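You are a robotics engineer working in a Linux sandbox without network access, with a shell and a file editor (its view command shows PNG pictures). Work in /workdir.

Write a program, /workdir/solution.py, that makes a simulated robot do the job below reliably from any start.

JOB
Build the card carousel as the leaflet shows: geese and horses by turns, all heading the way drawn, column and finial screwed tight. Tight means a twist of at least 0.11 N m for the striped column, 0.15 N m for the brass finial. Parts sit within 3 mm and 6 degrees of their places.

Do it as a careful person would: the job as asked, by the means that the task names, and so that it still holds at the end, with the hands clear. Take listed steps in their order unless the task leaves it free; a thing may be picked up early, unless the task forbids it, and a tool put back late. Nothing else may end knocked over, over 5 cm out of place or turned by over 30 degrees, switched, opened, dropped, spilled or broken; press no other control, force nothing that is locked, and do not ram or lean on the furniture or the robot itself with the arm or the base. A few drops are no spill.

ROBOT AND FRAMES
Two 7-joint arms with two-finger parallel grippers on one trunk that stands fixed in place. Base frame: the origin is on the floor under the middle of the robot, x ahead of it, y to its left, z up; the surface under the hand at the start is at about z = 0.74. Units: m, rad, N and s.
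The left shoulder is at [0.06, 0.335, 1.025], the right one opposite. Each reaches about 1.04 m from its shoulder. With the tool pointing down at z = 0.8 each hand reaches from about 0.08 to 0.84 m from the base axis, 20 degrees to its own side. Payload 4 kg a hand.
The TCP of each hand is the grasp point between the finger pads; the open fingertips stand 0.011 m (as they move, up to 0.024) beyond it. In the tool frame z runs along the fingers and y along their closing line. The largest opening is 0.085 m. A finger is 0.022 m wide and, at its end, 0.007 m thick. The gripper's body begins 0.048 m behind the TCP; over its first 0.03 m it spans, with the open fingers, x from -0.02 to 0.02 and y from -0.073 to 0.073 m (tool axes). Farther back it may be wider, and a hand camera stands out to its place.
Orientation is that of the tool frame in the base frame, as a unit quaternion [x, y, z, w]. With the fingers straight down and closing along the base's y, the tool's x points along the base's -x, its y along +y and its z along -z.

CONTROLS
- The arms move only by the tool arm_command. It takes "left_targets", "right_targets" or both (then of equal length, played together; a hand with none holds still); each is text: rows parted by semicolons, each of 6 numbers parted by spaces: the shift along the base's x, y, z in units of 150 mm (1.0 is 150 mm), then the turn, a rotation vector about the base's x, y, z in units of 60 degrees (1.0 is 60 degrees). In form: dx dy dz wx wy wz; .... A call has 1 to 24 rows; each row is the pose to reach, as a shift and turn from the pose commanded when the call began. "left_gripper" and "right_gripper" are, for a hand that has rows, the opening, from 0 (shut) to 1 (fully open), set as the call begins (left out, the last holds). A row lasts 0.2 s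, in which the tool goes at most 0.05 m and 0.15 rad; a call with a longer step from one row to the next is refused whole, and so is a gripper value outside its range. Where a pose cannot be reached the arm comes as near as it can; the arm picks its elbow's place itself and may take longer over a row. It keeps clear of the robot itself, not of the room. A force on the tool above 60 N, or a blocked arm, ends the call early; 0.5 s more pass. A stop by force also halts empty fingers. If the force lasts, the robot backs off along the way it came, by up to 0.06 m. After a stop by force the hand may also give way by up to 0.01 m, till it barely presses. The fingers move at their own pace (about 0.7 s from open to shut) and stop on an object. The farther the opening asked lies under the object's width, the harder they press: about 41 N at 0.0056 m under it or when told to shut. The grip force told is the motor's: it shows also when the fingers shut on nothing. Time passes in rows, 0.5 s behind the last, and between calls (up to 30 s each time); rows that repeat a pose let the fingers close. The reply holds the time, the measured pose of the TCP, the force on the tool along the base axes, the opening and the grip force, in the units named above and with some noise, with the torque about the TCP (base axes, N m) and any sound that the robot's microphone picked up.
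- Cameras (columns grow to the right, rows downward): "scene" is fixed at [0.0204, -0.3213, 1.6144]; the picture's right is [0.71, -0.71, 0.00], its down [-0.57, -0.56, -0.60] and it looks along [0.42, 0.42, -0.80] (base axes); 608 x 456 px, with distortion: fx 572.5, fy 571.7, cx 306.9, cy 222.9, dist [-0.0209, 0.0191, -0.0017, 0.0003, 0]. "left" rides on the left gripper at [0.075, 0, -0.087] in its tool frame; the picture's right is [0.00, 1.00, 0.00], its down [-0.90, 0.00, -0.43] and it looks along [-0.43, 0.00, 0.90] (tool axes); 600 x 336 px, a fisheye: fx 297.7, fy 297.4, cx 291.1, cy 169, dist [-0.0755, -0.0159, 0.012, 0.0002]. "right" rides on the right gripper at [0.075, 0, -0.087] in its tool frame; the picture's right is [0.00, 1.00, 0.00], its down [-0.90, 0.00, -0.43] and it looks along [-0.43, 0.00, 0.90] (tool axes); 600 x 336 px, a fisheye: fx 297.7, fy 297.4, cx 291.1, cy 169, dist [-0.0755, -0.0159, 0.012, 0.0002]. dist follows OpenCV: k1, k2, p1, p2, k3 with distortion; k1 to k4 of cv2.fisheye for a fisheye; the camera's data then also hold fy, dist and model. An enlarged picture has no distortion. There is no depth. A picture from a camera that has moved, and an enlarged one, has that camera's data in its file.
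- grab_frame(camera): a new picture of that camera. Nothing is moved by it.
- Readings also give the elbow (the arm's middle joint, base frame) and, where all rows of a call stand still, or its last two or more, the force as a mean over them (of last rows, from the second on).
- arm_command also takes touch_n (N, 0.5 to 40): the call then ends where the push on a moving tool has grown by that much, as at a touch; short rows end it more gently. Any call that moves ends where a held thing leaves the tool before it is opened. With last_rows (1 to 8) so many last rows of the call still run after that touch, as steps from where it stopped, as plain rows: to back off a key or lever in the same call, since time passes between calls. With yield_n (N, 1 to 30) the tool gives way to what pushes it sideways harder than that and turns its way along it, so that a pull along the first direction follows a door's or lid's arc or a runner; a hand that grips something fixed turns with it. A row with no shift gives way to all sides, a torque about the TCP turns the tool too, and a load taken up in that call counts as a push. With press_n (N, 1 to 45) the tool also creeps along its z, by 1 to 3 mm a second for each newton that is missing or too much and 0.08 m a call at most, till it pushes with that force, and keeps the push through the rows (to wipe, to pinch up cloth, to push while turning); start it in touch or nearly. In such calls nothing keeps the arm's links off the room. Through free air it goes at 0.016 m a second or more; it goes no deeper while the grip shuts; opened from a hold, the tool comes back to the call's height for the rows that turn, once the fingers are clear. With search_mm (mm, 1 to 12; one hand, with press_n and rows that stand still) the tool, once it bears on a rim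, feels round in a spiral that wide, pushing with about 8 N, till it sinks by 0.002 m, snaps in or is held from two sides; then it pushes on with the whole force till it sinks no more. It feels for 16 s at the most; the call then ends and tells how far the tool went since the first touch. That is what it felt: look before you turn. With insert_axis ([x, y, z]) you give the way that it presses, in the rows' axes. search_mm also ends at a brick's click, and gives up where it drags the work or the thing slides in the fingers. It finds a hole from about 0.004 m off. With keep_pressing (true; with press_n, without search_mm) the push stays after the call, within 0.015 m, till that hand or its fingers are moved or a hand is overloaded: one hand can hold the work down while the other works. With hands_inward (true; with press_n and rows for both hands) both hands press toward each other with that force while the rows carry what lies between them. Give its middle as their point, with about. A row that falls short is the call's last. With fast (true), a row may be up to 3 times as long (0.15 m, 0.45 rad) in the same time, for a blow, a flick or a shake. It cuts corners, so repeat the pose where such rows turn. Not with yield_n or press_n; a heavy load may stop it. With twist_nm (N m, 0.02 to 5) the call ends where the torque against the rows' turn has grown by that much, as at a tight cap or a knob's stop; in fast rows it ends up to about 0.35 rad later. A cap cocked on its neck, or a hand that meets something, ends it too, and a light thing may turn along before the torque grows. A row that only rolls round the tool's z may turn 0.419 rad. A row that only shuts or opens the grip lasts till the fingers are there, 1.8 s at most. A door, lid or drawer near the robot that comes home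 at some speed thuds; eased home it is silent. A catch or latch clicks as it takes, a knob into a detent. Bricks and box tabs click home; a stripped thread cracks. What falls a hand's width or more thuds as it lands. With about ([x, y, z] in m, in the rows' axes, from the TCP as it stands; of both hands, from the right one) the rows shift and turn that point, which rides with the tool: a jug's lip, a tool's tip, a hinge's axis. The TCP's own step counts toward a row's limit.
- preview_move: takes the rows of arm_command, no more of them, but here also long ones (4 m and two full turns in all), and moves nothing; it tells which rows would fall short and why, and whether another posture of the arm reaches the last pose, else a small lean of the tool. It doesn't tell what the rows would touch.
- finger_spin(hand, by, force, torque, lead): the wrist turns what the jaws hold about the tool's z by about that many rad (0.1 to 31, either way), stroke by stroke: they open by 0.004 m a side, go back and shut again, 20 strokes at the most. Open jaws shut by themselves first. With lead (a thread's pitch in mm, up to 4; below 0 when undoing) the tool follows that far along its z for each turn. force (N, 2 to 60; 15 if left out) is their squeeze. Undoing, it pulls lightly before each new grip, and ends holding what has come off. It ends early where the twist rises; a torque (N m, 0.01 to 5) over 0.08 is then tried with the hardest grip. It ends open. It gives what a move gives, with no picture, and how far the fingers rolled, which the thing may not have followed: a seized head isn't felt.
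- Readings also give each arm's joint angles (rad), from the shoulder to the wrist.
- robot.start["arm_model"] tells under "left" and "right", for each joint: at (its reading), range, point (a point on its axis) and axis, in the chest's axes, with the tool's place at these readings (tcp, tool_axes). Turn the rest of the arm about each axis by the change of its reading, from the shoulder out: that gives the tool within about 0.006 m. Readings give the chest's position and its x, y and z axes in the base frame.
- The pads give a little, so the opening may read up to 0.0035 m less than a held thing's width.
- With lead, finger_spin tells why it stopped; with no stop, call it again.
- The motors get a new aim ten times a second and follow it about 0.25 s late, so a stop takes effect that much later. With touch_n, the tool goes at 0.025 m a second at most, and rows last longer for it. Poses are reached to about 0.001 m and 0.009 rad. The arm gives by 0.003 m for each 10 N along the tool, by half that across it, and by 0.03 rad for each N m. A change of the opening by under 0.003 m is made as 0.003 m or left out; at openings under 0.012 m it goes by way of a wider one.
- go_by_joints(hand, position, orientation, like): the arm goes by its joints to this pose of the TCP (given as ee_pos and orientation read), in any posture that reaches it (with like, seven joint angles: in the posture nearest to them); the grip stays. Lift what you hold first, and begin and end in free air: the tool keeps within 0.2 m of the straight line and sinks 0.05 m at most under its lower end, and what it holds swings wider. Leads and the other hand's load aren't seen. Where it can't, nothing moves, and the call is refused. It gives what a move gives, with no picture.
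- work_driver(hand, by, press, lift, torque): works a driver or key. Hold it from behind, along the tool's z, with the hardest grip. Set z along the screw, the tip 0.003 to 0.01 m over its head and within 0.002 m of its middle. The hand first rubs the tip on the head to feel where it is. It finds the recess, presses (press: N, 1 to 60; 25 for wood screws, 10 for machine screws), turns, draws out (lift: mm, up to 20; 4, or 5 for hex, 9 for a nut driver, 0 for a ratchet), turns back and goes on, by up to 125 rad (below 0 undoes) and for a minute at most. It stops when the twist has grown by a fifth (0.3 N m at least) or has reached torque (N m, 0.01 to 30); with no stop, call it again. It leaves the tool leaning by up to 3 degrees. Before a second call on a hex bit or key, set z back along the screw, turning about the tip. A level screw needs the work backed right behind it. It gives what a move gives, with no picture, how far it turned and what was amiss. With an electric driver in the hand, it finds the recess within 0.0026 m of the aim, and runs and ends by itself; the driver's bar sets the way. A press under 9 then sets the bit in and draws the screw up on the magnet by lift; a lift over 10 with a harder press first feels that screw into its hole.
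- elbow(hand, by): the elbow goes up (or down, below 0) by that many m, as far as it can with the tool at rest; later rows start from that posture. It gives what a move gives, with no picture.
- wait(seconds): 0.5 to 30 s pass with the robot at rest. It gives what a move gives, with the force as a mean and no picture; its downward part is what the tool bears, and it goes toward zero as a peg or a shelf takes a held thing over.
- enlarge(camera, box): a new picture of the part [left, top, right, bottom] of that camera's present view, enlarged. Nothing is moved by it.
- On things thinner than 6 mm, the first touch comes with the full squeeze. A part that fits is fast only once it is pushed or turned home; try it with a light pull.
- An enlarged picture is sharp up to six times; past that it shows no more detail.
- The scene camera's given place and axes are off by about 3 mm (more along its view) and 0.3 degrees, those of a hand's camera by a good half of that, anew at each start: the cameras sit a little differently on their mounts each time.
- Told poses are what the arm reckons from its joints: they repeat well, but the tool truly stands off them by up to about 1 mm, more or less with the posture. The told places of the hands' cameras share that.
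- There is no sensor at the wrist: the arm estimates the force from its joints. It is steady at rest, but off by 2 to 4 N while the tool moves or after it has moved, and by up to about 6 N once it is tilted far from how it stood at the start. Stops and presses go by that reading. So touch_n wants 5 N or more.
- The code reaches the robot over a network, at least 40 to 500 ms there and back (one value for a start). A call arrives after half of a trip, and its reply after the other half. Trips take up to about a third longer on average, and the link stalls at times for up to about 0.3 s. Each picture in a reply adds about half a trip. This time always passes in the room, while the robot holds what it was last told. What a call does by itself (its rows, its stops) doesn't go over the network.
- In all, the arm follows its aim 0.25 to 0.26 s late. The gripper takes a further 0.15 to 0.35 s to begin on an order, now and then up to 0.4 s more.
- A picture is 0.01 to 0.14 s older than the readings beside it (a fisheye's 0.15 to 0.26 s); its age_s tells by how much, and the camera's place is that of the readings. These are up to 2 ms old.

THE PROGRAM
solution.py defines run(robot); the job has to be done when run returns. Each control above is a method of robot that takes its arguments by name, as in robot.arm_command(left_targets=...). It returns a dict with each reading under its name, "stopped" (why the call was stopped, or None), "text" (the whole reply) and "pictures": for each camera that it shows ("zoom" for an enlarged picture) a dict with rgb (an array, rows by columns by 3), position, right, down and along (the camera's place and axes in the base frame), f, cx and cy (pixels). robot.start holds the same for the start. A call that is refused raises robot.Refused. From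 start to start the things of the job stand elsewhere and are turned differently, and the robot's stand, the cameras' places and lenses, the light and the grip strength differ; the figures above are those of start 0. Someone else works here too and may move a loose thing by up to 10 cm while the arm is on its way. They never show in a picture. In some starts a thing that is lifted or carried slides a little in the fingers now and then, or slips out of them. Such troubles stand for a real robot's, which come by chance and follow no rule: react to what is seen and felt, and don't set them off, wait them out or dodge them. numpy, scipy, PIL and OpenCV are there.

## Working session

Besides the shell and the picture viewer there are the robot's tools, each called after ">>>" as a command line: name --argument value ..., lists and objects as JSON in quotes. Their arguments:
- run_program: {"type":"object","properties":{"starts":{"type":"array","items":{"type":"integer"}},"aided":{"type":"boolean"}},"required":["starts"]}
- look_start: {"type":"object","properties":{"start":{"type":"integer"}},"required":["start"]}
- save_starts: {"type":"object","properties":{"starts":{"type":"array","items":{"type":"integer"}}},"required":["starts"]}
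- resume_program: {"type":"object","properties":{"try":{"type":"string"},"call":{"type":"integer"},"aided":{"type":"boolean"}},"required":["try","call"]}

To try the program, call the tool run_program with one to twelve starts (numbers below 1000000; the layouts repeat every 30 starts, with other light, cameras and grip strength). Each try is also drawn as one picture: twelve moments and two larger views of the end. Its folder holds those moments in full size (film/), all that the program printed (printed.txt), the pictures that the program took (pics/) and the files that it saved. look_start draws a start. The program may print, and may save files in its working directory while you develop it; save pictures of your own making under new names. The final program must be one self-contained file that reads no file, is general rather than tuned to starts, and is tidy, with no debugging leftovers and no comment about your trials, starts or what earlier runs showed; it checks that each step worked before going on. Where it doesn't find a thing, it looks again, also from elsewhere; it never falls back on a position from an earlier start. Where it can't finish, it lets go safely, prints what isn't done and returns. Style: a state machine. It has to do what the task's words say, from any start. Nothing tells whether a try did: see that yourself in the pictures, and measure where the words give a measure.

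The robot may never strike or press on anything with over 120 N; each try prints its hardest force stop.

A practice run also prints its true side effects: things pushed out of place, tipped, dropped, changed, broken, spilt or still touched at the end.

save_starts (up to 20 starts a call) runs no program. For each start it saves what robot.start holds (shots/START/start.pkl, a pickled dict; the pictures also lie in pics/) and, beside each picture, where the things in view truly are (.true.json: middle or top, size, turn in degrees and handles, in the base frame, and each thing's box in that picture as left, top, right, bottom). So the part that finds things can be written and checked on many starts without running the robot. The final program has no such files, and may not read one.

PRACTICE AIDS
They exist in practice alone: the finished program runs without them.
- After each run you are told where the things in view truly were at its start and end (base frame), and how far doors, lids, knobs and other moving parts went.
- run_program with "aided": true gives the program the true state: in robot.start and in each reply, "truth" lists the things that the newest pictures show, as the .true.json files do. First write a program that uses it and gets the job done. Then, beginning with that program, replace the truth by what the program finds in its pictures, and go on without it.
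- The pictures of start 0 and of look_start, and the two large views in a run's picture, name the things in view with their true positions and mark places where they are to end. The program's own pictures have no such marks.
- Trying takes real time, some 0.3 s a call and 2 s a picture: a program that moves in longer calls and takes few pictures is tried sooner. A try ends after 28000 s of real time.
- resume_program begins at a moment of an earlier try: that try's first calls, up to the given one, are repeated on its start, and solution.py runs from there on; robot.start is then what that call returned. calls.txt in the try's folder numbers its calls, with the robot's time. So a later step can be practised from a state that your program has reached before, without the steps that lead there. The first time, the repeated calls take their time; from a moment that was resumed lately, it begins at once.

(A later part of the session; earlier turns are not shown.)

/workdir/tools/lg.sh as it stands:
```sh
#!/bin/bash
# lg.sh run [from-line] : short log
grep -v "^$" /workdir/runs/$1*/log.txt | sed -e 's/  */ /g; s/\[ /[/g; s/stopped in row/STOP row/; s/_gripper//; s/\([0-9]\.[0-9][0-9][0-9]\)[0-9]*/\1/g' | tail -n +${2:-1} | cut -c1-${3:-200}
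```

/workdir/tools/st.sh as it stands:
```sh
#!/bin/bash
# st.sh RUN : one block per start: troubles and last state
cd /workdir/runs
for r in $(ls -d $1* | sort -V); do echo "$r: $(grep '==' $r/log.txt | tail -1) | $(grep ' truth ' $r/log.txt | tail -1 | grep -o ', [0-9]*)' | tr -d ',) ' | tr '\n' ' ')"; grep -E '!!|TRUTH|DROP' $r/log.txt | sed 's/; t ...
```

```bash
cd /workdir; tools/st.sh 037 160; grep -c . runs/037_start45/log.txt; grep -n "==" runs/037_start45/log.txt | cut -c1-80 | tr '\n' ';'; echo; grep preview\  runs/037_start45/log.txt | cut -c1-200 | sed 's/^\[[0-9]* [0-9]*s\] *//; s/row [0-9]*//g' | sort | uniq -c | sort -rn | head
```

```text
037_start43: [504 1180s] == RECOVER goose 4 t=899 previews 295 | 0 45 
    [355 786s] !! TROUBLE the goose cannot be brought to its seat
    [373 823s] TRUTH [([0.429, -0.155, 0.824], -46.0, 0), ([0.521, -0.425, 0.801], -90.0, 0), ([0.521, -0.349, 0.801], -90.0, 0), ([0.52, -0.349, 0.826], -90.0,
    [377 841s] !! TROUBLE the carousel is not where it was seen
    [395 878s] TRUTH [([0.429, -0.155, 0.824], -46.0, 0), ([0.521, -0.425, 0.801], -90.0, 0), ([0.407, -0.555, 1.006], -170.0, 35), ([0.407, -0.555, 1.005], -17
    [425 979s] !! TROUBLE the goose does not sit in its place
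    [445 1008s] TRUTH [([0.426, -0.097, 0.819], -60.0, 45), ([0.521, -0.425, 0.801], -90.0, 0), ([0.493, -0.219, 0.75], 88.0, 90)]
    [504 1180s] !! TROUBLE the goose does not go into its seat
037_start45: [491 1127s] == RECOVER goose 4 t=892 previews 528 | 0 0 
    [33 50s] !! TROUBLE the base is not where it was seen
    [51 69s] TRUTH [([0.335, 0.106, 0.759], -88.0, 0)]
    [77 113s] TRUTH [([0.335, 0.106, 0.759], -88.0, 0)]
    [306 709s] !! TROUBLE the goose is not where it was seen
    [327 734s] TRUTH [([0.475, 0.012, 0.824], -44.0, 0), ([0.569, -0.327, 0.801], -88.0, 0), ([0.566, -0.252, 0.801], -88.0, 0)]
    [401 901s] !! TROUBLE the goose is not where it was seen
    [421 927s] TRUTH [([0.475, 0.012, 0.824], -44.0, 0), ([0.567, -0.327, 0.801], -88.0, 2), ([0.566, -0.252, 0.801], -88.0, 0)]
    [491 1127s] !! TROUBLE no clear way for the right hand
037_start48: [628 1529s] == RECOVER horse 7 t=1240 previews 501 | 0 0 4 0 0 
    [268 701s] !! TROUBLE no clear way for the right hand
    [287 743s] TRUTH [([0.385, 0.049, 0.824], -63.0, 0), ([0.486, -0.232, 0.801], -90.0, 0), ([0.486, -0.157, 0.801], -90.0, 0), ([0.486, -0.158, 0.826], -90.0,
    [464 1170s] !! TROUBLE the goose cannot be brought to its seat
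    [483 1207s] TRUTH [([0.385, 0.05, 0.824], -64.0, 0), ([0.486, -0.232, 0.801], -90.0, 0), ([0.437, 0.124, 0.824], 176.0, 0), ([0.486, -0.232, 0.802], -90.0, 
    [588 1458s] !! TROUBLE the horse is not in sight
    [609 1482s] TRUTH [([0.461, -0.168, 0.761], -90.0, 90), ([0.39, 0.103, 0.824], -127.0, 0), ([0.406, -0.233, 0.801], -90.0, 0)]
    [628 1529s] !! TROUBLE the horse is not in sight
610
1:[0 0s] == SURVEY washer 0 t=0 previews 0;3:[20 29s] == CALIBRATE washer 0 t=32 previews 18;11:[33 50s] == RECOVER washer 0 t=60 previews 31;12:[34 51s] == SURVEY washer 0 t=63 previews 31;15:[51 73s] == CALIBRATE washer 0 t=85 previews 48;30:[77 117s] == FIND washer 0 t=136 previews 74;33:[81 125s] == PICK washer 0 t=147 previews 78;39:[88 135s] == MOUNT washer 0 t=157 previews 81;51:[102 170s] == CHECK washer 0 t=177 previews 85;75:[108 193s] == FIND deck 1 t=189 previews 109;93:[112 209s] == PICK deck 1 t=195 previews 127;99:[119 220s] == MOUNT deck 1 t=209 previews 130;115:[138 254s] == CHECK deck 1 t=233 previews 134;157:[143 281s] == FIND column 2 t=243 previews 176;165:[147 293s] == PICK column 2 t=252 previews 182;171:[155 309s] == RELAY column 2 t=274 previews 186;181:[167 327s] == FIND column 2 t=290 previews 188;185:[171 332s] == PICK column 2 t=294 previews 192;191:[178 342s] == MOUNT column 2 t=307 previews 195;203:[191 363s] == SCREW column 2 t=322 previews 199;231:[233 520s] == CHECK column 2 t=431 previews 201;257:[239 548s] == FIND goose 3 t=443 previews 227;263:[245 561s] == PICK goose 3 t=458 previews 234;269:[252 573s] == MOUNT goose 3 t=471 previews 237;280:[265 593s] == CHECK goose 3 t=486 previews 241;308:[270 616s] == STRAIGHTEN goose 3 t=497 previews 269;314:[280 631s] == CHECK goose 3 t=514 previews 271;342:[285 653s] == STRAIGHTEN goose 3 t=525 previews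 299;347:[294 669s] == CHECK goose 3 t=541 previews 301;375:[299 691s] == FIND goose 4 t=552 previews 329;381:[303 703s] == PICK goose 4 t=564 previews 335;386:[306 709s] == RECOVER goose 4 t=572 previews 338;387:[307 711s] == SURVEY goose 4 t=574 previews 338;392:[327 737s] == FIND goose 4 t=603 previews 356;402:[331 751s] == PICK goose 4 t=617 previews 366;408:[338 764s] == MOUNT goose 4 t=632 previews 369;411:[338 766s] == RELAY goose 4 t=632 previews 371;419:[349 787s] == FIND goose 4 t=645 previews 373;431:[354 802s] == PICK goose 4 t=655 previews 385;437:[361 814s] == MOUNT goose 4 t=669 previews 388;440:[361 815s] == RELAY goose 4 t=669 previews 390;448:[372 836s] == FIND goose 4 t=682 previews 392;460:[376 849s] == PICK goose 4 t=691 previews 404;466:[383 864s] == MOUNT goose 4 t=705 previews 407;469:[383 865s] == RELAY goose 4 t=705 previews 409;477:[394 884s] == FIND goose 4 t=717 previews 411;489:[398 896s] == PICK goose 4 t=726 previews 423;494:[401 901s] == RECOVER goose 4 t=733 previews 426;495:[402 903s] == SURVEY goose 4 t=736 previews 426;499:[421 930s] == FIND goose 4 t=763 previews 444;503:[425 944s] == PICK goose 4 t=776 previews 448;509:[432 960s] == MOUNT goose 4 t=791 previews 451;512:[432 962s] == RELAY goose 4 t=791 previews 453;521:[444 987s] == FIND goose 4 t=804 previews 455;525:[448 998s] == PICK goose 4 t=813 previews 459;539:[457 1025s] == MOUNT goose 4 t=837 previews 473;556:[475 1065s] == CHECK goose 4 t=859 previews 479;560:[480 1075s] == STRAIGHTEN goose 4 t=866 previews 483;568:[491 1102s] == CHECK goose 4 t=892 previews 488;610:[491 1127s] == RECOVER goose 4 t=892 previews 528;
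      9 preview <lambda> ['right hand would fall short: , 16 (: joint 6, 7 at its end (1 is at the shoulder); short by 0.023 m and 2.688 rad; another posture of the ']
      8 preview <lambda> ['right hand would fall short: , 16 (: joint 6, 7 at its end (1 is at the shoulder); short by 0.025 m and 2.688 rad; another posture of the ']
      6 preview <genexpr> ['right hand would fall short: , 16, 17, 18, 19, 20, 21, 22, 23 (: joint 1, 3, 7 at its end (1 is at the shoulder); short by 0.002 m and 2.3']
      5 preview <lambda> ['right hand would fall short: , 16 (: joint 6, 7 at its end (1 is at the shoulder); short by 0.025 m and 2.705 rad; another posture of the ']
      4 preview <lambda> ['right hand would fall short: , 16 (: joint 6, 7 at its end (1 is at the shoulder); short by 0.024 m and 2.688 rad; another posture of the ']
      4 preview <genexpr> ['right hand would fall short: , 16, 17, 18, 19, 20, 21, 22, 23 (: joint 3, 7 at its end (1 is at the shoulder); short by 0.003 m and 2.513 ']
      4 preview <genexpr> ['right hand would fall short: , 16, 17, 18, 19, 20, 21, 22, 23 (: joint 3, 7 at its end (1 is at the shoulder); short by 0.002 m and 2.496 ']
      4 preview <genexpr> ['right hand would fall short: , 16, 17, 18, 19, 20, 21, 22 (: joint 3, 7 at its end (1 is at the shoulder); short by 0.002 m and 2.513 rad;']
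      4 preview <genexpr> ['right hand would fall short: , 15, 16, 17, 18, 19, 20, 21, 22, 23 (: joint 1, 3, 7 at its end (1 is at the shoulder); short by 0.002 m and']
      3 preview <lambda> ['right hand would fall short: , 16 (: joint 6, 7 at its end (1 is at the shoulder); short by 0.024 m and 2.705 rad; another posture of the ']
```

```bash
cd /workdir; tools/lg.sh 037_start45 51 230 | sed -n '1,8p;22,30p'; echo ....; tools/lg.sh 037_start45 257 200 | grep -v "preview <" | head -120
```

```text
[102 170s] == CHECK washer 0 t=177 previews 85
[104 172s] f025_washer_locate_carousel sup 0.60 p [512.2 48.6 749. ] loc [1.5 -1.2 0. ] rot [0. 0. 0.] 
[105 174s] preview <genexpr> ['right hand would fall short: row 15, 16, 17, 18, 19 (row 15: joint 3, 7 at its end (1 is at the shoulder); short by 0.002 m and 1.431 rad; another pos']
[105 175s] preview <genexpr> ['right hand would fall short: row 15, 16, 17, 18, 19 (row 15: joint 3, 7 at its end (1 is at the shoulder); short by 0.002 m and 1.588 rad; another pos']
[105 175s] preview <genexpr> ['right hand would fall short: row 15, 16, 17 (row 15: joint 3, 7 at its end (1 is at the shoulder); short by 0.003 m and 1.798 rad; another posture of ']
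[105 176s] preview <genexpr> ['right hand would fall short: row 15, 16, 17 (row 15: joint 3, 7 at its end (1 is at the shoulder); short by 0.002 m and 1.763 rad; another posture of ']
[105 177s] preview <genexpr> ['right hand would fall short: row 15, 16, 17, 18 (row 15: joint 3, 7 at its end (1 is at the shoulder); short by 0.002 m and 1.641 rad; another posture']
[105 177s] preview <genexpr> ['right hand would fall short: row 15, 16, 17, 18 (row 15: joint 3, 7 at its end (1 is at the shoulder); short by 0.003 m and 1.623 rad; another posture']
[105 187s] preview <genexpr> ['right hand would fall short: row 15, 16 (row 15: joint 3, 7 at its end (1 is at the shoulder); short by 0.004 m and 1.99 rad; another posture of the a']
[108 192s] f026_washer_inspect sup 0.63 p [510.8 50.2 769. ] loc [-0.3 2.1 0. ] rot [0. 0. 0.] TRUE d[0. -0. 0.] tilt 0 yaw -56.0 (est lean 0.0 yaw 32)
[108 193s] f027_washer_fit_freely sup 0.88 p [511. 50.1 768.7] loc [0.1 -0.2 -0.3] rot [-0. 0. -0.] TRUE d[0. -0. 0.] tilt 0 yaw -56.0 (est lean 0.0 yaw 32)
[108 193s] == FIND deck 1 t=189 previews 109
[108 193s] truth []
[110 196s] preview <genexpr> ['right hand would fall short: row 15, 16, 17, 18, 19, 20, 21 (row 15: joint 7 at its end (1 is at the shoulder); short by 0.0 m and 1.082 rad; another ']
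[110 197s] preview <genexpr> ['right hand would fall short: row 15, 16, 17, 18, 19, 20, 21 (row 15: joint 7 at its end (1 is at the shoulder); short by 0.0 m and 1.187 rad; another ']
[110 197s] preview <genexpr> ['right hand would fall short: row 15, 16, 17, 18, 19, 20 (row 15: joint 7 at its end (1 is at the shoulder); short by 0.0 m and 1.03 rad; another postu']
[110 198s] preview <genexpr> ['right hand would fall short: row 15, 16, 17, 18, 19, 20 (row 15: joint 7 at its end (1 is at the shoulder); short by 0.0 m and 1.169 rad; another post']
....
[239 548s] == FIND goose 3 t=443 previews 227
[239 548s] truth [('dec', 786, 0)]
[245 560s] f055_goose_examine sup 0.45 p [485.6 -179.5 750.4] loc [0.5 0.6 0. ] rot [0. 0. 1.4] TRUE d[-2. -0. -0.] tilt 0 yaw -88.0 (est lean 0.0 yaw -89)
[245 561s] f056_goose_fit_freely sup 0.53 p [485.4 -179.6 751. ] loc [0. -0.1 0.6] rot [0. -0.1 1. ] TRUE d[-1. -1. -1.] tilt 0 yaw -88.0 (est lean 0.2 yaw -88)
[245 561s] == PICK goose 3 t=458 previews 234
[245 563s] plan 0.30 w3 o17 right z [0.02, -0.58, -0.82] x [-0.03, 0.82, -0.58]
[247 565s] r {'right': 0.2} p [484.8 -175.2 903.7] F [-1.6 0.9 -1.2] Tz 0.05 w 16.7 g 0 
[248 566s] f057_goose_last_look sup 0.60 p [484.6 -179.6 751. ] loc [0. -0.8 0. ] rot [-0. -0. -0.7] TRUE d[-1. -1. -1.] tilt 0 yaw -88.0 (est lean 0.2 yaw -88)
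[250 568s] r {'touch_n': 10} p [484.9 -175.1 853.9] F [0.2 0.5 -0.6] Tz -0.06 w 16.7 g 0 
[251 570s] r {'right': 0.0} p [484.4 -174.8 853.7] F [-0.8 0.3 -0.9] Tz -0.10 w 2.7 g 25 
[252 573s] == MOUNT goose 3 t=471 previews 237
[255 579s] f058_goose_locate_carousel sup 0.67 p [511.5 49.7 773. ] loc [0. -0.1 0. ] rot [0. 0. -0.2] 
[257 582s] f059_goose_measure_mouth sup 1.00 p [476.4 11.9 783. ] loc [1.1 0.4 0. ] rot [0. 0. -0.] 
[257 582s] f060_goose_measure_foot sup 1.00 p [476.4 11.1 807.3] loc [0.7 0.4 -0. ] rot [-0. 0. -0.] TRUE d[-0. -0. -0.] tilt 0 yaw -44.0 (est lean 1.5 yaw -44)
[258 583s] glance foot [476.33, 11.37, 807.46]
[259 585s] r {'touch_n': 9} p [472.3 15. 893.9] F [-0.5 -0.2 0.7] Tz -0.05 w 3.0 g 25 
[260 585s] glance foot [476.71, 11.32, 791.02]
[261 587s] r {'touch_n': 9} p [471.9 15.8 888.7] F [-0.8 0.9 0.1] Tz 0.07 w 3.0 g 25 
[262 587s] glance foot [476.21, 12.39, 785.94]
[263 590s] r {'touch_n': 6} p [471.8 16.1 877.2] F [0.2 -0.9 1.1] Tz 0.06 w 3.0 g 24 
[264 592s] r {'right': 0.2} p [471.8 16.1 877.2] F [0.2 -0.8 1.2] Tz 0.05 w 16.7 g 0 
[265 593s] == CHECK goose 3 t=486 previews 241
[267 598s] f061_goose_locate_carousel sup 0.60 p [511.2 49.1 773. ] loc [-0.2 -1.3 0. ] rot [0. 0. -0.] 
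[270 615s] f062_goose_inspect sup 0.69 p [475.9 12.9 773.4] loc [-0.1 1.4 0. ] rot [3.8 0. -0.3] TRUE d[-1. -0. -0.] tilt 4 yaw -44.0 (est lean 3.8 yaw -44)
[270 616s] f063_goose_fit_freely sup 0.67 p [475.7 12.7 773.8] loc [-0.1 -0.2 0.4] rot [-0.2 0.1 0. ] TRUE d[-0. -0. -0.] tilt 4 yaw -44.0 (est lean 3.7 yaw -44)
[270 616s] == STRAIGHTEN goose 3 t=497 previews 269
[274 622s] f064_goose_locate_carousel sup 0.46 p [510.8 50.2 773. ] loc [-1.2 -0.1 0. ] rot [0. 0. -0.2] 
[275 624s] r {'right': 0.282} p [472. 14.5 925.8] F [-0.1 0.4 0. ] Tz 0.01 w 23.9 g 0 
[277 626s] r {'touch_n': 10} p [471.7 15.4 875.1] F [0.2 -1.5 0.5] Tz 0.11 w 23.9 g 0 
[278 628s] r {'right': 0.0} p [471.7 15.5 875.2] F [0.2 -1.4 0.6] Tz 0.10 w 2.7 g 25 
[279 630s] r {'right': 0.282} p [471.7 15.5 875.2] F [0.1 -1.5 0.5] Tz 0.10 w 23.9 g 0 
[280 631s] == CHECK goose 3 t=514 previews 271
[282 635s] f065_goose_locate_carousel sup 0.61 p [511.5 49.3 773. ] loc [1. 0.4 0. ] rot [0. 0. 1.] 
[285 652s] f066_goose_inspect sup 0.68 p [475.8 12.4 773.4] loc [-0.6 0.6 0. ] rot [3.9 0. -1. ] TRUE d[-0. 0. -0.] tilt 4 yaw -44.0 (est lean 3.9 yaw -44)
[285 653s] f067_goose_fit_freely sup 0.68 p [475.7 12.4 773.4] loc [-0.1 -0.1 0. ] rot [-0. 0.1 0. ] TRUE d[-0. 0. -0.] tilt 4 yaw -44.0 (est lean 3.9 yaw -44)
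[285 653s] == STRAIGHTEN goose 3 t=525 previews 299
[289 660s] f068_goose_locate_carousel sup 0.49 p [511.5 49.3 773. ] loc [-0. -0. 0.] rot [0. 0. -0.8] 
[291 662s] r {'touch_n': 10} p [472.9 14.6 876. ] F [1.4 -0.6 1.7] Tz 0.06 w 23.9 g 0 
[292 664s] r {'right': 0.0} p [472.9 14.6 876. ] F [1.4 -0.6 1.7] Tz 0.06 w 2.7 g 25 
[293 667s] r {'right': 0.282} p [472.9 14.6 876. ] F [1.3 -0.7 1.7] Tz 0.06 w 23.9 g 0 
[294 669s] == CHECK goose 3 t=541 previews 301
[296 674s] f069_goose_locate_carousel sup 0.70 p [512.4 50.3 773. ] loc [-0.6 1.2 0. ] rot [0. 0. 0.1] 
[299 690s] f070_goose_inspect sup 0.48 p [475.2 12.2 773.4] loc [-0.2 -1.2 0. ] rot [0.3 -0. -0.7] TRUE d[-0. -0. -0.] tilt 0 yaw -44.0 (est lean 0.4 yaw -45)
[299 691s] f071_goose_fit_freely sup 0.54 p [475.5 12.2 773.3] loc [0.2 0.2 -0.1] rot [0.3 -0.3 0.2] TRUE d[0. 0. -0.] tilt 0 yaw -44.0 (est lean 1.4 yaw -45)
[299 691s] == FIND goose 4 t=552 previews 329
[299 691s] truth [('dec', 786, 0), ('goo', 824, 0)]
[303 702s] f072_goose_examine sup 0.64 p [567.3 -252.8 750.4] loc [1.8 -1.7 0. ] rot [0. 0. 1.1] TRUE d[-1. 1. -0.] tilt 0 yaw -88.0 (est lean 0.0 yaw -89)
[303 703s] f073_goose_fit_freely sup 0.74 p [566.8 -252.6 751.1] loc [-0.2 -0.5 0.7] rot [-0.4 0.1 0.6] TRUE d[-1. 1. -1.] tilt 0 yaw -88.0 (est lean 0.4 yaw -88)
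[303 703s] == PICK goose 4 t=564 previews 335
[303 705s] plan 0.42 w3 o17 right z [0.01, -0.57, -0.82] x [-0.03, 0.82, -0.57]
[305 708s] r {'right': 0.2} p [567.9 -247.4 905. ] F [0.2 -1.3 -0.8] Tz -0.22 w 16.7 g 0 
[306 709s] f074_goose_last_look sup 0.44 p [566.3 -252.6 751.1] loc [0. -0.5 -0. ] rot [0. 0. -0.3] TRUE d[-1. 1. -1.] tilt 0 yaw -88.0 (est lean 0.4 yaw -89)
[306 709s] !! TROUBLE the goose is not where it was seen
[306 709s] == RECOVER goose 4 t=572 previews 338
[307 711s] == SURVEY goose 4 t=574 previews 338
[310 716s] l {'left': 1.0} p [348.5 130.4 1032. ] F [-0.1 -0.5 -0.3] Tz 0.09 w 85.1 g 0 
[320 728s] r {'right': 1.0} p [348.5 -209.7 1032.5] F [0.2 -0.3 0.3] Tz -0.11 w 85.1 g 0 
[327 734s] TRUTH [([0.475, 0.012, 0.824], -44.0, 0), ([0.569, -0.327, 0.801], -88.0, 0), ([0.566, -0.252, 0.801], -88.0, 0)]
[327 737s] mat [451. -23. 749.] 2 leaflet [725. -45. 740.] -10 base [513. 47. 780.]; goose [569. -327. 801.]; goose [567. -251. 801.]; horse [563. -179. 801.]; horse [489. -253. 801.]; horse [489. -32
[327 737s] == FIND goose 4 t=603 previews 356
[327 737s] truth [('dec', 786, 0), ('goo', 824, 0)]
[331 750s] f075_goose_examine sup 0.61 p [568.3 -326.8 750.4] loc [-0.2 -0.7 0. ] rot [0. 0. 3.9] TRUE d[1. -0. -0.] tilt 0 yaw -88.0 (est lean 0.0 yaw -86)
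[331 751s] f076_goose_fit_freely sup 0.54 p [569.6 -327.8 749.4] loc [1.1 1.2 -1. ] rot [0.9 -0.7 -2.1] TRUE d[0. 0. 1.] tilt 0 yaw -88.0 (est lean 1.2 yaw -88)
[331 751s] == PICK goose 4 t=617 previews 366
[331 753s] plan 0.39 w3 o17 right z [0.04, -0.57, -0.82] x [-0.06, 0.82, -0.57]
[333 756s] r {'right': 0.2} p [567.6 -322. 903.8] F [0.5 -0.2 -0.4] Tz -0.16 w 17.1 g 0 
[334 757s] f077_goose_last_look sup 0.58 p [569.2 -326.8 750.4] loc [0. 0.9 0. ] rot [0. 0. -2.1] TRUE d[-0. -0. -0.] tilt 0 yaw -88.0 (est lean 0.0 yaw -88)
[336 759s] r {'touch_n': 10} p [568.8 -322.4 852.9] F [0.6 -0.1 1.5] Tz -0.25 w 16.7 g 0 
[337 761s] r {'right': 0.0} p [568.9 -322.4 853. ] F [0.9 0.2 1.5] Tz -0.23 w 2.7 g 25 
[338 764s] == MOUNT goose 4 t=632 previews 369
[338 766s] == RELAY goose 4 t=632 previews 371
[342 770s] glance foot [568.73, -327.6, 775.95]
[343 772s] r {'touch_n': 9} p [569.2 -322. 870.8] F [0.6 0.2 0.9] Tz 0.04 w 2.7 g 25 
[344 772s] glance foot [569.37, -326.8, 768.05]
[345 774s] r {'touch_n': 9} p [569.4 -321.7 865. ] F [0.7 0.6 0.5] Tz -0.05 w 2.7 g 25 
[346 774s] glance foot [569.4, -326.3, 761.95]
[347 782s] r {'touch_n': 6} p [569.5 -321.7 853. ] F [0.3 -0.5 -0.6] Tz -0.18 w 2.7 g 25 STOP row 13 (right hand): the force on the tool changed by as much as was asked; the 
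[348 785s] r {'right': 0.2} p [569.3 -321.5 852.7] F [0.2 0. -1.4] Tz -0.16 w 16.7 g 0 
[349 787s] == FIND goose 4 t=645 previews 373
[349 787s] truth [('dec', 786, 0), ('goo', 824, 0)]
[354 801s] f078_goose_examine sup 0.55 p [569. -326.6 750.4] loc [-0.2 -0.2 0. ] rot [0. 0. 1.] TRUE d[0. -0. -0.] tilt 0 yaw -88.0 (est lean 0.0 yaw -87)
[354 802s] f079_goose_fit_freely sup 0.62 p [569.1 -326.8 750.9] loc [0.2 0.1 0.5] rot [0. -0.1 -0.5] TRUE d[-0. -0. -1.] tilt 0 yaw -88.0 (est lean 0.1 yaw -88)
[354 802s] == PICK goose 4 t=655 previews 385
[354 804s] plan 0.37 w3 o17 right z [0.03, -0.57, -0.82] x [-0.04, 0.82, -0.57]
[356 807s] r {'right': 0.2} p [569. -321.9 903.2] F [0.8 0.4 -0.9] Tz -0.20 w 16.7 g 0 
[357 808s] f080_goose_last_look sup 0.70 p [569.1 -326.6 750.4] loc [-0. 0.2 0. ] rot [0. 0. -1.3] TRUE d[-0. -0. -0.] tilt 0 yaw -88.0 (est lean 0.0 yaw -89)
[359 810s] r {'touch_n': 10} p [568.8 -322. 852.2] F [-0.8 -0.1 -0.2] Tz -0.07 w 16.7 g 0 
[360 811s] r {'right': 0.0} p [569.5 -322.8 852.6] F [-1.9 0.5 0.4] Tz -0.01 w 2.7 g 24 
[361 814s] == MOUNT goose 4 t=669 previews 388
[361 815s] == RELAY goose 4 t=669 previews 390
[365 819s] glance foot [569.53, -327.39, 776.11]
[366 820s] r {'touch_n': 9} p [569. -322.7 869.7] F [-1.3 -0.2 0.9] Tz 0.06 w 2.7 g 24 
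[367 821s] glance foot [569.38, -326.64, 767.36]
[368 823s] r {'touch_n': 9} p [569.2 -322.7 864.7] F [1.3 0.1 1. ] Tz -0.20 w 2.7 g 25 
[369 823s] glance foot [569.5, -326.56, 762.48]
[370 831s] r {'touch_n': 6} p [569.1 -322.6 852.6] F [-0.2 -0.8 1.8] Tz -0.07 w 2.7 g 24 STOP row 13 (right hand): the force on the tool changed by as much as was asked; the 
[371 834s] r {'right': 0.2} p [569. -322.4 852.3] F [-0.4 -0.5 0.9] Tz -0.06 w 16.7 g 0 
[372 836s] == FIND goose 4 t=682 previews 392
[372 836s] truth [('dec', 786, 0), ('goo', 824, 0)]
[376 848s] f081_goose_examine sup 0.63 p [569.1 -326.8 750.4] loc [0.2 -0.1 0. ] rot [0. 0. 0.1] TRUE d[-0. -0. -0.] tilt 0 yaw -88.0 (est lean 0.0 yaw -88)
[376 849s] f082_goose_fit_freely sup 0.63 p [569.4 -326.7 750.2] loc [-0.1 0.3 -0.2] rot [0.3 0. -0.1] TRUE d[-0. -0. 0.] tilt 0 yaw -88.0 (est lean 0.3 yaw -89)
[376 849s] == PICK goose 4 t=691 previews 404
[376 851s] plan 0.31 w3 o17 right z [0.02, -0.57, -0.82] x [-0.02, 0.82, -0.57]
[378 854s] r {'right': 0.2} p [569.1 -322.4 902.8] F [-0.7 -0.1 -0.3] Tz 0.03 w 16.7 g 0 
[379 855s] f083_goose_last_look sup 0.73 p [569. -326.8 750.4] loc [-0. -0.1 0. ] rot [0. 0. 0.4] TRUE d[0. -0. -0.] tilt 0 yaw -88.0 (est lean 0.0 yaw -88)
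[381 857s] r {'touch_n': 10} p [568.5 -323.1 851.8] F [0.4 1.2 0.5] Tz -0.13 w 16.7 g 0 
[382 860s] r {'right': 0.0} p [568.9 -322.6 852.5] F [-0.1 0.4 0.1] Tz -0.06 w 2.7 g 25 
[383 864s] == MOUNT goose 4 t=705 previews 407
[383 865s] == RELAY goose 4 t=705 previews 409
[387 869s] glance foot [569.13, -326.67, 776.13]
[388 871s] r {'touch_n': 9} p [568.6 -322.8 869.8] F [-0.1 0. 2.2] Tz -0.17 w 2.7 g 25 
[389 871s] glance foot [569.35, -326.44, 767.39]
[390 873s] r {'touch_n': 9} p [568.3 -323.1 865. ] F [0.7 0.2 1.8] Tz -0.13 w 2.7 g 25 
[391 874s] glance foot [568.96, -327.33, 762.58]
[392 881s] r {'touch_n': 6} p [568.7 -322.9 852.7] F [0.4 -0.6 1.5] Tz -0.04 w 2.7 g 25 STOP row 13 (right hand): the force on the tool changed by as much as was asked; the 
[393 883s] r {'right': 0.2} p [568.7 -322.9 852.6] F [0.4 -0.3 0.7] Tz -0.05 w 16.7 g 0 
[394 884s] == FIND goose 4 t=717 previews 411
[394 884s] truth [('dec', 786, 0), ('goo', 824, 0)]
[398 895s] f084_goose_examine sup 0.48 p [568.5 -327.3 750.4] loc [0.5 -0.5 0. ] rot [0. 0. 0.1] TRUE d[-2. 0. -0.] tilt 2 yaw -88.0 (est lean 0.0 yaw -88)
[398 896s] f085_goose_fit_freely sup 0.65 p [569.2 -327. 751. ] loc [-0.3 0.7 0.6] rot [1.1 0.2 -0. ] TRUE d[-1. 0. -1.] tilt 2 yaw -88.0 (est lean 1.2 yaw -88)
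```

```bash
cd /workdir; L=$(grep -n "cannot be brought" runs/037_start43/log.txt | head -1 | cut -d: -f1); tools/lg.sh 037_start43 $L 190 | grep -v "preview <" | grep -v glance | head -80
```

```text
[355 786s] !! TROUBLE the goose cannot be brought to its seat
[355 786s] == RECOVER goose 4 t=641 previews 207
[356 789s] == SURVEY goose 4 t=644 previews 207
[373 823s] TRUTH [([0.429, -0.155, 0.824], -46.0, 0), ([0.521, -0.425, 0.801], -90.0, 0), ([0.521, -0.349, 0.801], -90.0, 0), ([0.52, -0.349, 0.826], -90.0, 0), ([0.519, -0.349, 0.926], -91.
[373 826s] mat [413. -121. 749.] 0 leaflet [663. -121. 740.] 1 base [441. -85. 780.]; goose [520. -349. 801.]; goose [333. -357. 801.]; horse [523. -277. 801.]; horse [189. -383. 801.]; hors
[373 826s] == MOUNT goose 4 t=673 previews 224
[377 841s] f070_goose_locate_carousel sup 0.19 p [444.2 -81.2 773. ] loc [4.7 1.5 0. ] rot [0. 0. 22.6] 
[377 841s] !! TROUBLE the carousel is not where it was seen
[377 841s] == RECOVER goose 4 t=686 previews 228
[378 845s] == SURVEY goose 4 t=690 previews 228
[395 878s] TRUTH [([0.429, -0.155, 0.824], -46.0, 0), ([0.521, -0.425, 0.801], -90.0, 0), ([0.407, -0.555, 1.006], -170.0, 35), ([0.407, -0.555, 1.005], -170.0, 35), ([0.5, -0.078, 0.881], 1
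[395 881s] mat [413. -121. 749.] 0 leaflet [663. -121. 740.] 1 base [465. -131. 780.]; goose [520. -349. 801.]; goose [241. -405. 801.]; horse [521. -275. 801.]; horse [445. -349. 801.]; hor
[395 881s] == MOUNT goose 4 t=715 previews 245
[398 898s] f071_goose_locate_carousel sup 0.26 p [466.6 -121.7 773. ] loc [-1. -9.4 0. ] rot [0. 0. -26.7] 
[400 908s] f072_goose_measure_mouth sup 0.38 p [421.5 -93.6 783. ] loc [-1.3 -1.2 0. ] rot [0. 0. -0.] 
[400 908s] f073_goose_measure_foot sup 0.62 p [412.5 -94.4 812. ] loc [7.4 -2.6 -0. ] rot [-0. 0. -0.] TRUE d[5. 6. 0.] tilt 3 yaw -115.0 (est lean 1.9 yaw -120)
[402 913s] r {'touch_n': 9} p [421.9 -85.1 915.2] F [-4.2 1.1 6.3] Tz 0.31 w 3.2 g 32 STOP row 3 (right hand): the force on the tool changed by as much as was asked; the 
[403 917s] r {'touch_n': 6} p [421. -83.7 914.5] F [-2. 0.1 5.1] Tz 0.16 w 3.2 g 33 STOP row 6 (right hand): the force on the tool changed by as much as was asked; the 
[404 922s] r {'touch_n': 8} p [420.7 -83. 913.9] F [-2.5 0.6 4.7] Tz 0.07 w 2.8 g 33 STOP row 5 (right hand): the force on the tool changed by as much as was asked; the 
[405 927s] == MOUNT goose 4 t=738 previews 250
[407 936s] f074_goose_locate_carousel sup 0.48 p [467.8 -120.1 773. ] loc [-0.2 -1.9 0. ] rot [0. 0. -17.1] 
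[411 947s] f075_goose_measure_mouth sup 1.00 p [452. -169.9 783. ] loc [-0. -0.2 0. ] rot [0. 0. -0.] 
[411 947s] f076_goose_measure_foot sup 0.62 p [447.8 -168.2 807.1] loc [-4.6 0.4 -0. ] rot [0. -0. -0.] TRUE d[-2. 3. 29.] tilt 0 yaw -18.0 (est lean 5.8 yaw -18)
[413 950s] r {'touch_n': 9} p [445.3 -166.9 920.9] F [1. 2.3 0.7] Tz -0.07 w 2.8 g 33 
[415 953s] r {'touch_n': 9} p [446.1 -166. 914.6] F [0.7 3.1 0.4] Tz -0.13 w 2.8 g 33 
[417 957s] r {'touch_n': 6} p [446.3 -166.3 904.5] F [0. 1.8 0.3] Tz -0.18 w 2.8 g 33 
[418 959s] r {'right': 0.2} p [446.3 -166.3 904.5] F [0. 1.8 0.4] Tz -0.15 w 16.8 g 0 
[419 961s] == CHECK goose 4 t=759 previews 254
[422 971s] f077_goose_locate_carousel sup 0.47 p [467.1 -119.9 773. ] loc [0.7 0.1 0. ] rot [0. 0. -0.] 
[425 978s] f078_goose_inspect sup 0.12 p [450.9 -168.7 773.4] loc [-0.7 0.6 0. ] rot [-2.6 -0. 3.2] TRUE d[-26. 69. -5.] tilt 45 yaw -60.0 (est lean 2.6 yaw -14)
[425 979s] f079_goose_fit_freely sup 0.16 p [455.5 -172.4 768.8] loc [5.4 -2.2 -4.7] rot [-6.9 -0.9 5.4] TRUE d[-31. 67. 0.] tilt 45 yaw -60.0 (est lean 9.5 yaw -9)
[425 979s] !! TROUBLE the goose does not sit in its place
[425 979s] == RECOVER goose 4 t=776 previews 258
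[426 981s] == SURVEY goose 4 t=779 previews 258
[438 1000s] r {'right': 1.0} p [368.7 -138.9 1031.6] F [-1.5 -1.1 1.3] Tz 0.17 w 85.2 g 0 
[445 1008s] TRUTH [([0.426, -0.097, 0.819], -60.0, 45), ([0.521, -0.425, 0.801], -90.0, 0), ([0.493, -0.219, 0.75], 88.0, 90)]
[445 1012s] mat [413. -121. 749.] 0 leaflet [663. -121. 740.] 1 base [467. -117. 780.]; goose [447. -421. 801.]; goose [521. -425. 801.]; horse [447. -347. 801.]; horse [519. -273. 801.]; ho
[445 1012s] == FIND goose 4 t=809 previews 276
[445 1012s] truth [('dec', 786, 0), ('goo', 819, 45)]
[449 1021s] f080_goose_examine sup 0.58 p [440.6 -424.6 750.4] loc [5.6 -4.8 0. ] rot [0. 0. 19.9] TRUE d[80. -0. -0.] tilt 0 yaw -90.0 (est lean 0.0 yaw -90)
[449 1023s] f081_goose_fit_freely sup 0.59 p [440.5 -424.9 750.5] loc [0.2 -0. 0.1] rot [-0.1 -0.2 -0. ] TRUE d[80. -0. -0.] tilt 0 yaw -90.0 (est lean 0.3 yaw -90)
[449 1023s] == PICK goose 4 t=819 previews 280
[449 1024s] plan 1.32 w3 o17 right z [0.0, 0.57, -0.82] x [-0.0, -0.82, -0.57]
[451 1030s] r {'right': 0.2} p [440.8 -428.9 903.2] F [-1.2 1.2 -0.2] Tz 0.00 w 17.6 g 0 
[452 1030s] f082_goose_last_look sup 0.61 p [440.6 -424.6 750.4] loc [-0. 0.1 0. ] rot [0. 0. 0.3] TRUE d[80. -0. -0.] tilt 0 yaw -90.0 (est lean 0.0 yaw -90)
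[454 1033s] r {'touch_n': 10} p [440.4 -429.7 853. ] F [-0.2 0.3 -0.1] Tz 0.14 w 17.6 g 0 
[455 1035s] r {'right': 0.0} p [440.5 -429.7 853. ] F [-0.1 0.4 -0.1] Tz 0.14 w 2.8 g 32 
[456 1041s] == MOUNT goose 4 t=836 previews 283
[460 1052s] f083_goose_locate_carousel sup 0.57 p [467.3 -119.2 773. ] loc [-0.8 2. 0. ] rot [0. 0. 26.2] 
[462 1057s] f084_goose_measure_mouth sup 0.81 p [416.9 -130.5 783. ] loc [-1.7 0.4 0. ] rot [0. 0. 0.] 
[462 1057s] f085_goose_measure_foot sup 1.00 p [417.9 -132.5 807.1] loc [0.5 -0.1 0. ] rot [0. 0. -0.] TRUE d[30. 44. -74.] tilt 90 yaw -33.0 (est lean 1.5 yaw -75)
[464 1060s] r {'touch_n': 9} p [417.5 -135.6 894.2] F [-0.6 -0.8 1. ] Tz 0.11 w 3.2 g 33 
[466 1065s] r {'touch_n': 9} p [418.8 -134.6 888.5] F [-0.4 0. 1. ] Tz 0.14 w 3.2 g 32 
[468 1071s] r {'touch_n': 9} p [418.1 -135.7 893.3] F [0.5 0.5 -0.2] Tz 0.15 w 3.2 g 33 
[470 1075s] r {'touch_n': 9} p [417.8 -135.2 888.3] F [-0.3 1.1 0.2] Tz 0.24 w 3.2 g 32 
[472 1082s] r {'touch_n': 6} p [417.4 -135. 883.7] F [-1.1 0.1 1.8] Tz 0.23 w 3.2 g 33 STOP row 7 (right hand): the force on the tool changed by as much as was asked; the 
[473 1087s] r {'touch_n': 8} p [417. -135.2 883.4] F [-1.1 -0.8 2.1] Tz 0.14 w 3.2 g 32 STOP row 5 (right hand): the force on the tool changed by as much as was asked; the 
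[474 1092s] == MOUNT goose 4 t=859 previews 287
[476 1100s] f086_goose_locate_carousel sup 0.52 p [467.9 -120.1 773. ] loc [0. 2.7 0. ] rot [0. 0. -2.4] 
[478 1106s] f087_goose_measure_mouth sup 0.88 p [417. -129.8 783. ] loc [-1.2 0.2 0. ] rot [0. 0. -0.] 
[478 1107s] f088_goose_measure_foot sup 1.00 p [416.5 -132.5 807.1] loc [1.9 -0.1 0. ] rot [-0. -0. -0.] TRUE d[32. 44. -74.] tilt 90 yaw -34.0 (est lean 5.8 yaw -78)
[480 1110s] r {'touch_n': 9} p [419. -134.9 891. ] F [-1.1 -0.1 -0.1] Tz -0.05 w 3.2 g 33 
[482 1114s] r {'touch_n': 9} p [417.9 -133.9 885.3] F [-2.1 -0.2 1.8] Tz 0.00 w 3.2 g 33 
[484 1121s] r {'touch_n': 9} p [420.5 -134.6 890.3] F [-1.8 0.2 -1.5] Tz -0.06 w 3.2 g 32 
[486 1126s] r {'touch_n': 9} p [417.8 -134.2 885.9] F [-1.2 0.1 0.4] Tz 0.00 w 3.2 g 33 
[488 1131s] r {'touch_n': 9} p [419.6 -134.3 890. ] F [-0.5 0.5 -0.9] Tz 0.02 w 3.2 g 32 
[490 1135s] r {'touch_n': 9} p [418.1 -134.2 885.5] F [-2.4 -0.5 1.4] Tz 0.22 w 3.2 g 33 
[492 1141s] r {'touch_n': 9} p [419.1 -134.9 890.2] F [-0.3 0.6 -1. ] Tz 0.12 w 3.2 g 33 
[493 1145s] r {'touch_n': 6} p [418.2 -134.6 886.8] F [-0.8 0.2 1.1] Tz 0.01 w 3.2 g 33 STOP row 5 (right hand): the force on the tool changed by as much as was asked; the 
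[494 1152s] r {'touch_n': 8} p [417.1 -135.1 883.3] F [-2.1 -0.5 2.4] Tz 0.15 w 3.2 g 32 STOP row 6 (right hand): the force on the tool changed by as much as was asked; the 
[495 1156s] == MOUNT goose 4 t=887 previews 291
[497 1160s] f089_goose_locate_carousel sup 0.56 p [467.3 -119.1 773. ] loc [0.5 0.1 0. ] rot [0. 0. -5.4] 
[499 1163s] f090_goose_measure_mouth sup 0.44 p [416.3 -126. 783. ] loc [0.9 0.4 0. ] rot [0. 0. -0.] 
[499 1163s] f091_goose_measure_foot sup 1.00 p [415.4 -126.4 807.8] loc [1.2 0. 0. ] rot [-0. -0. 0.] TRUE d[36. 38. -71.] tilt 90 yaw -35.0 (est lean 20.7 yaw -83)
[501 1168s] r {'touch_n': 9} p [414.9 -123.7 883.7] F [-1.2 -0.9 2.8] Tz 0.11 w 3.2 g 32 STOP row 5 (right hand): the force on the tool changed by as much as was asked; the 
[502 1172s] r {'touch_n': 6} p [414.7 -123.5 883.6] F [-1. -0.9 3.2] Tz 0.12 w 3.2 g 33 STOP row 4 (right hand): the force on the tool changed by as much as was asked; the 
[503 1176s] r {'touch_n': 8} p [414.7 -123.5 883.6] F [-0.9 -0.4 2.9] Tz 0.05 w 3.2 g 32 STOP row 4 (right hand): the force on the tool changed by as much as was asked; the 
[504 1180s] !! TROUBLE the goose does not go into its seat
[504 1180s] == RECOVER goose 4 t=899 previews 295
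```

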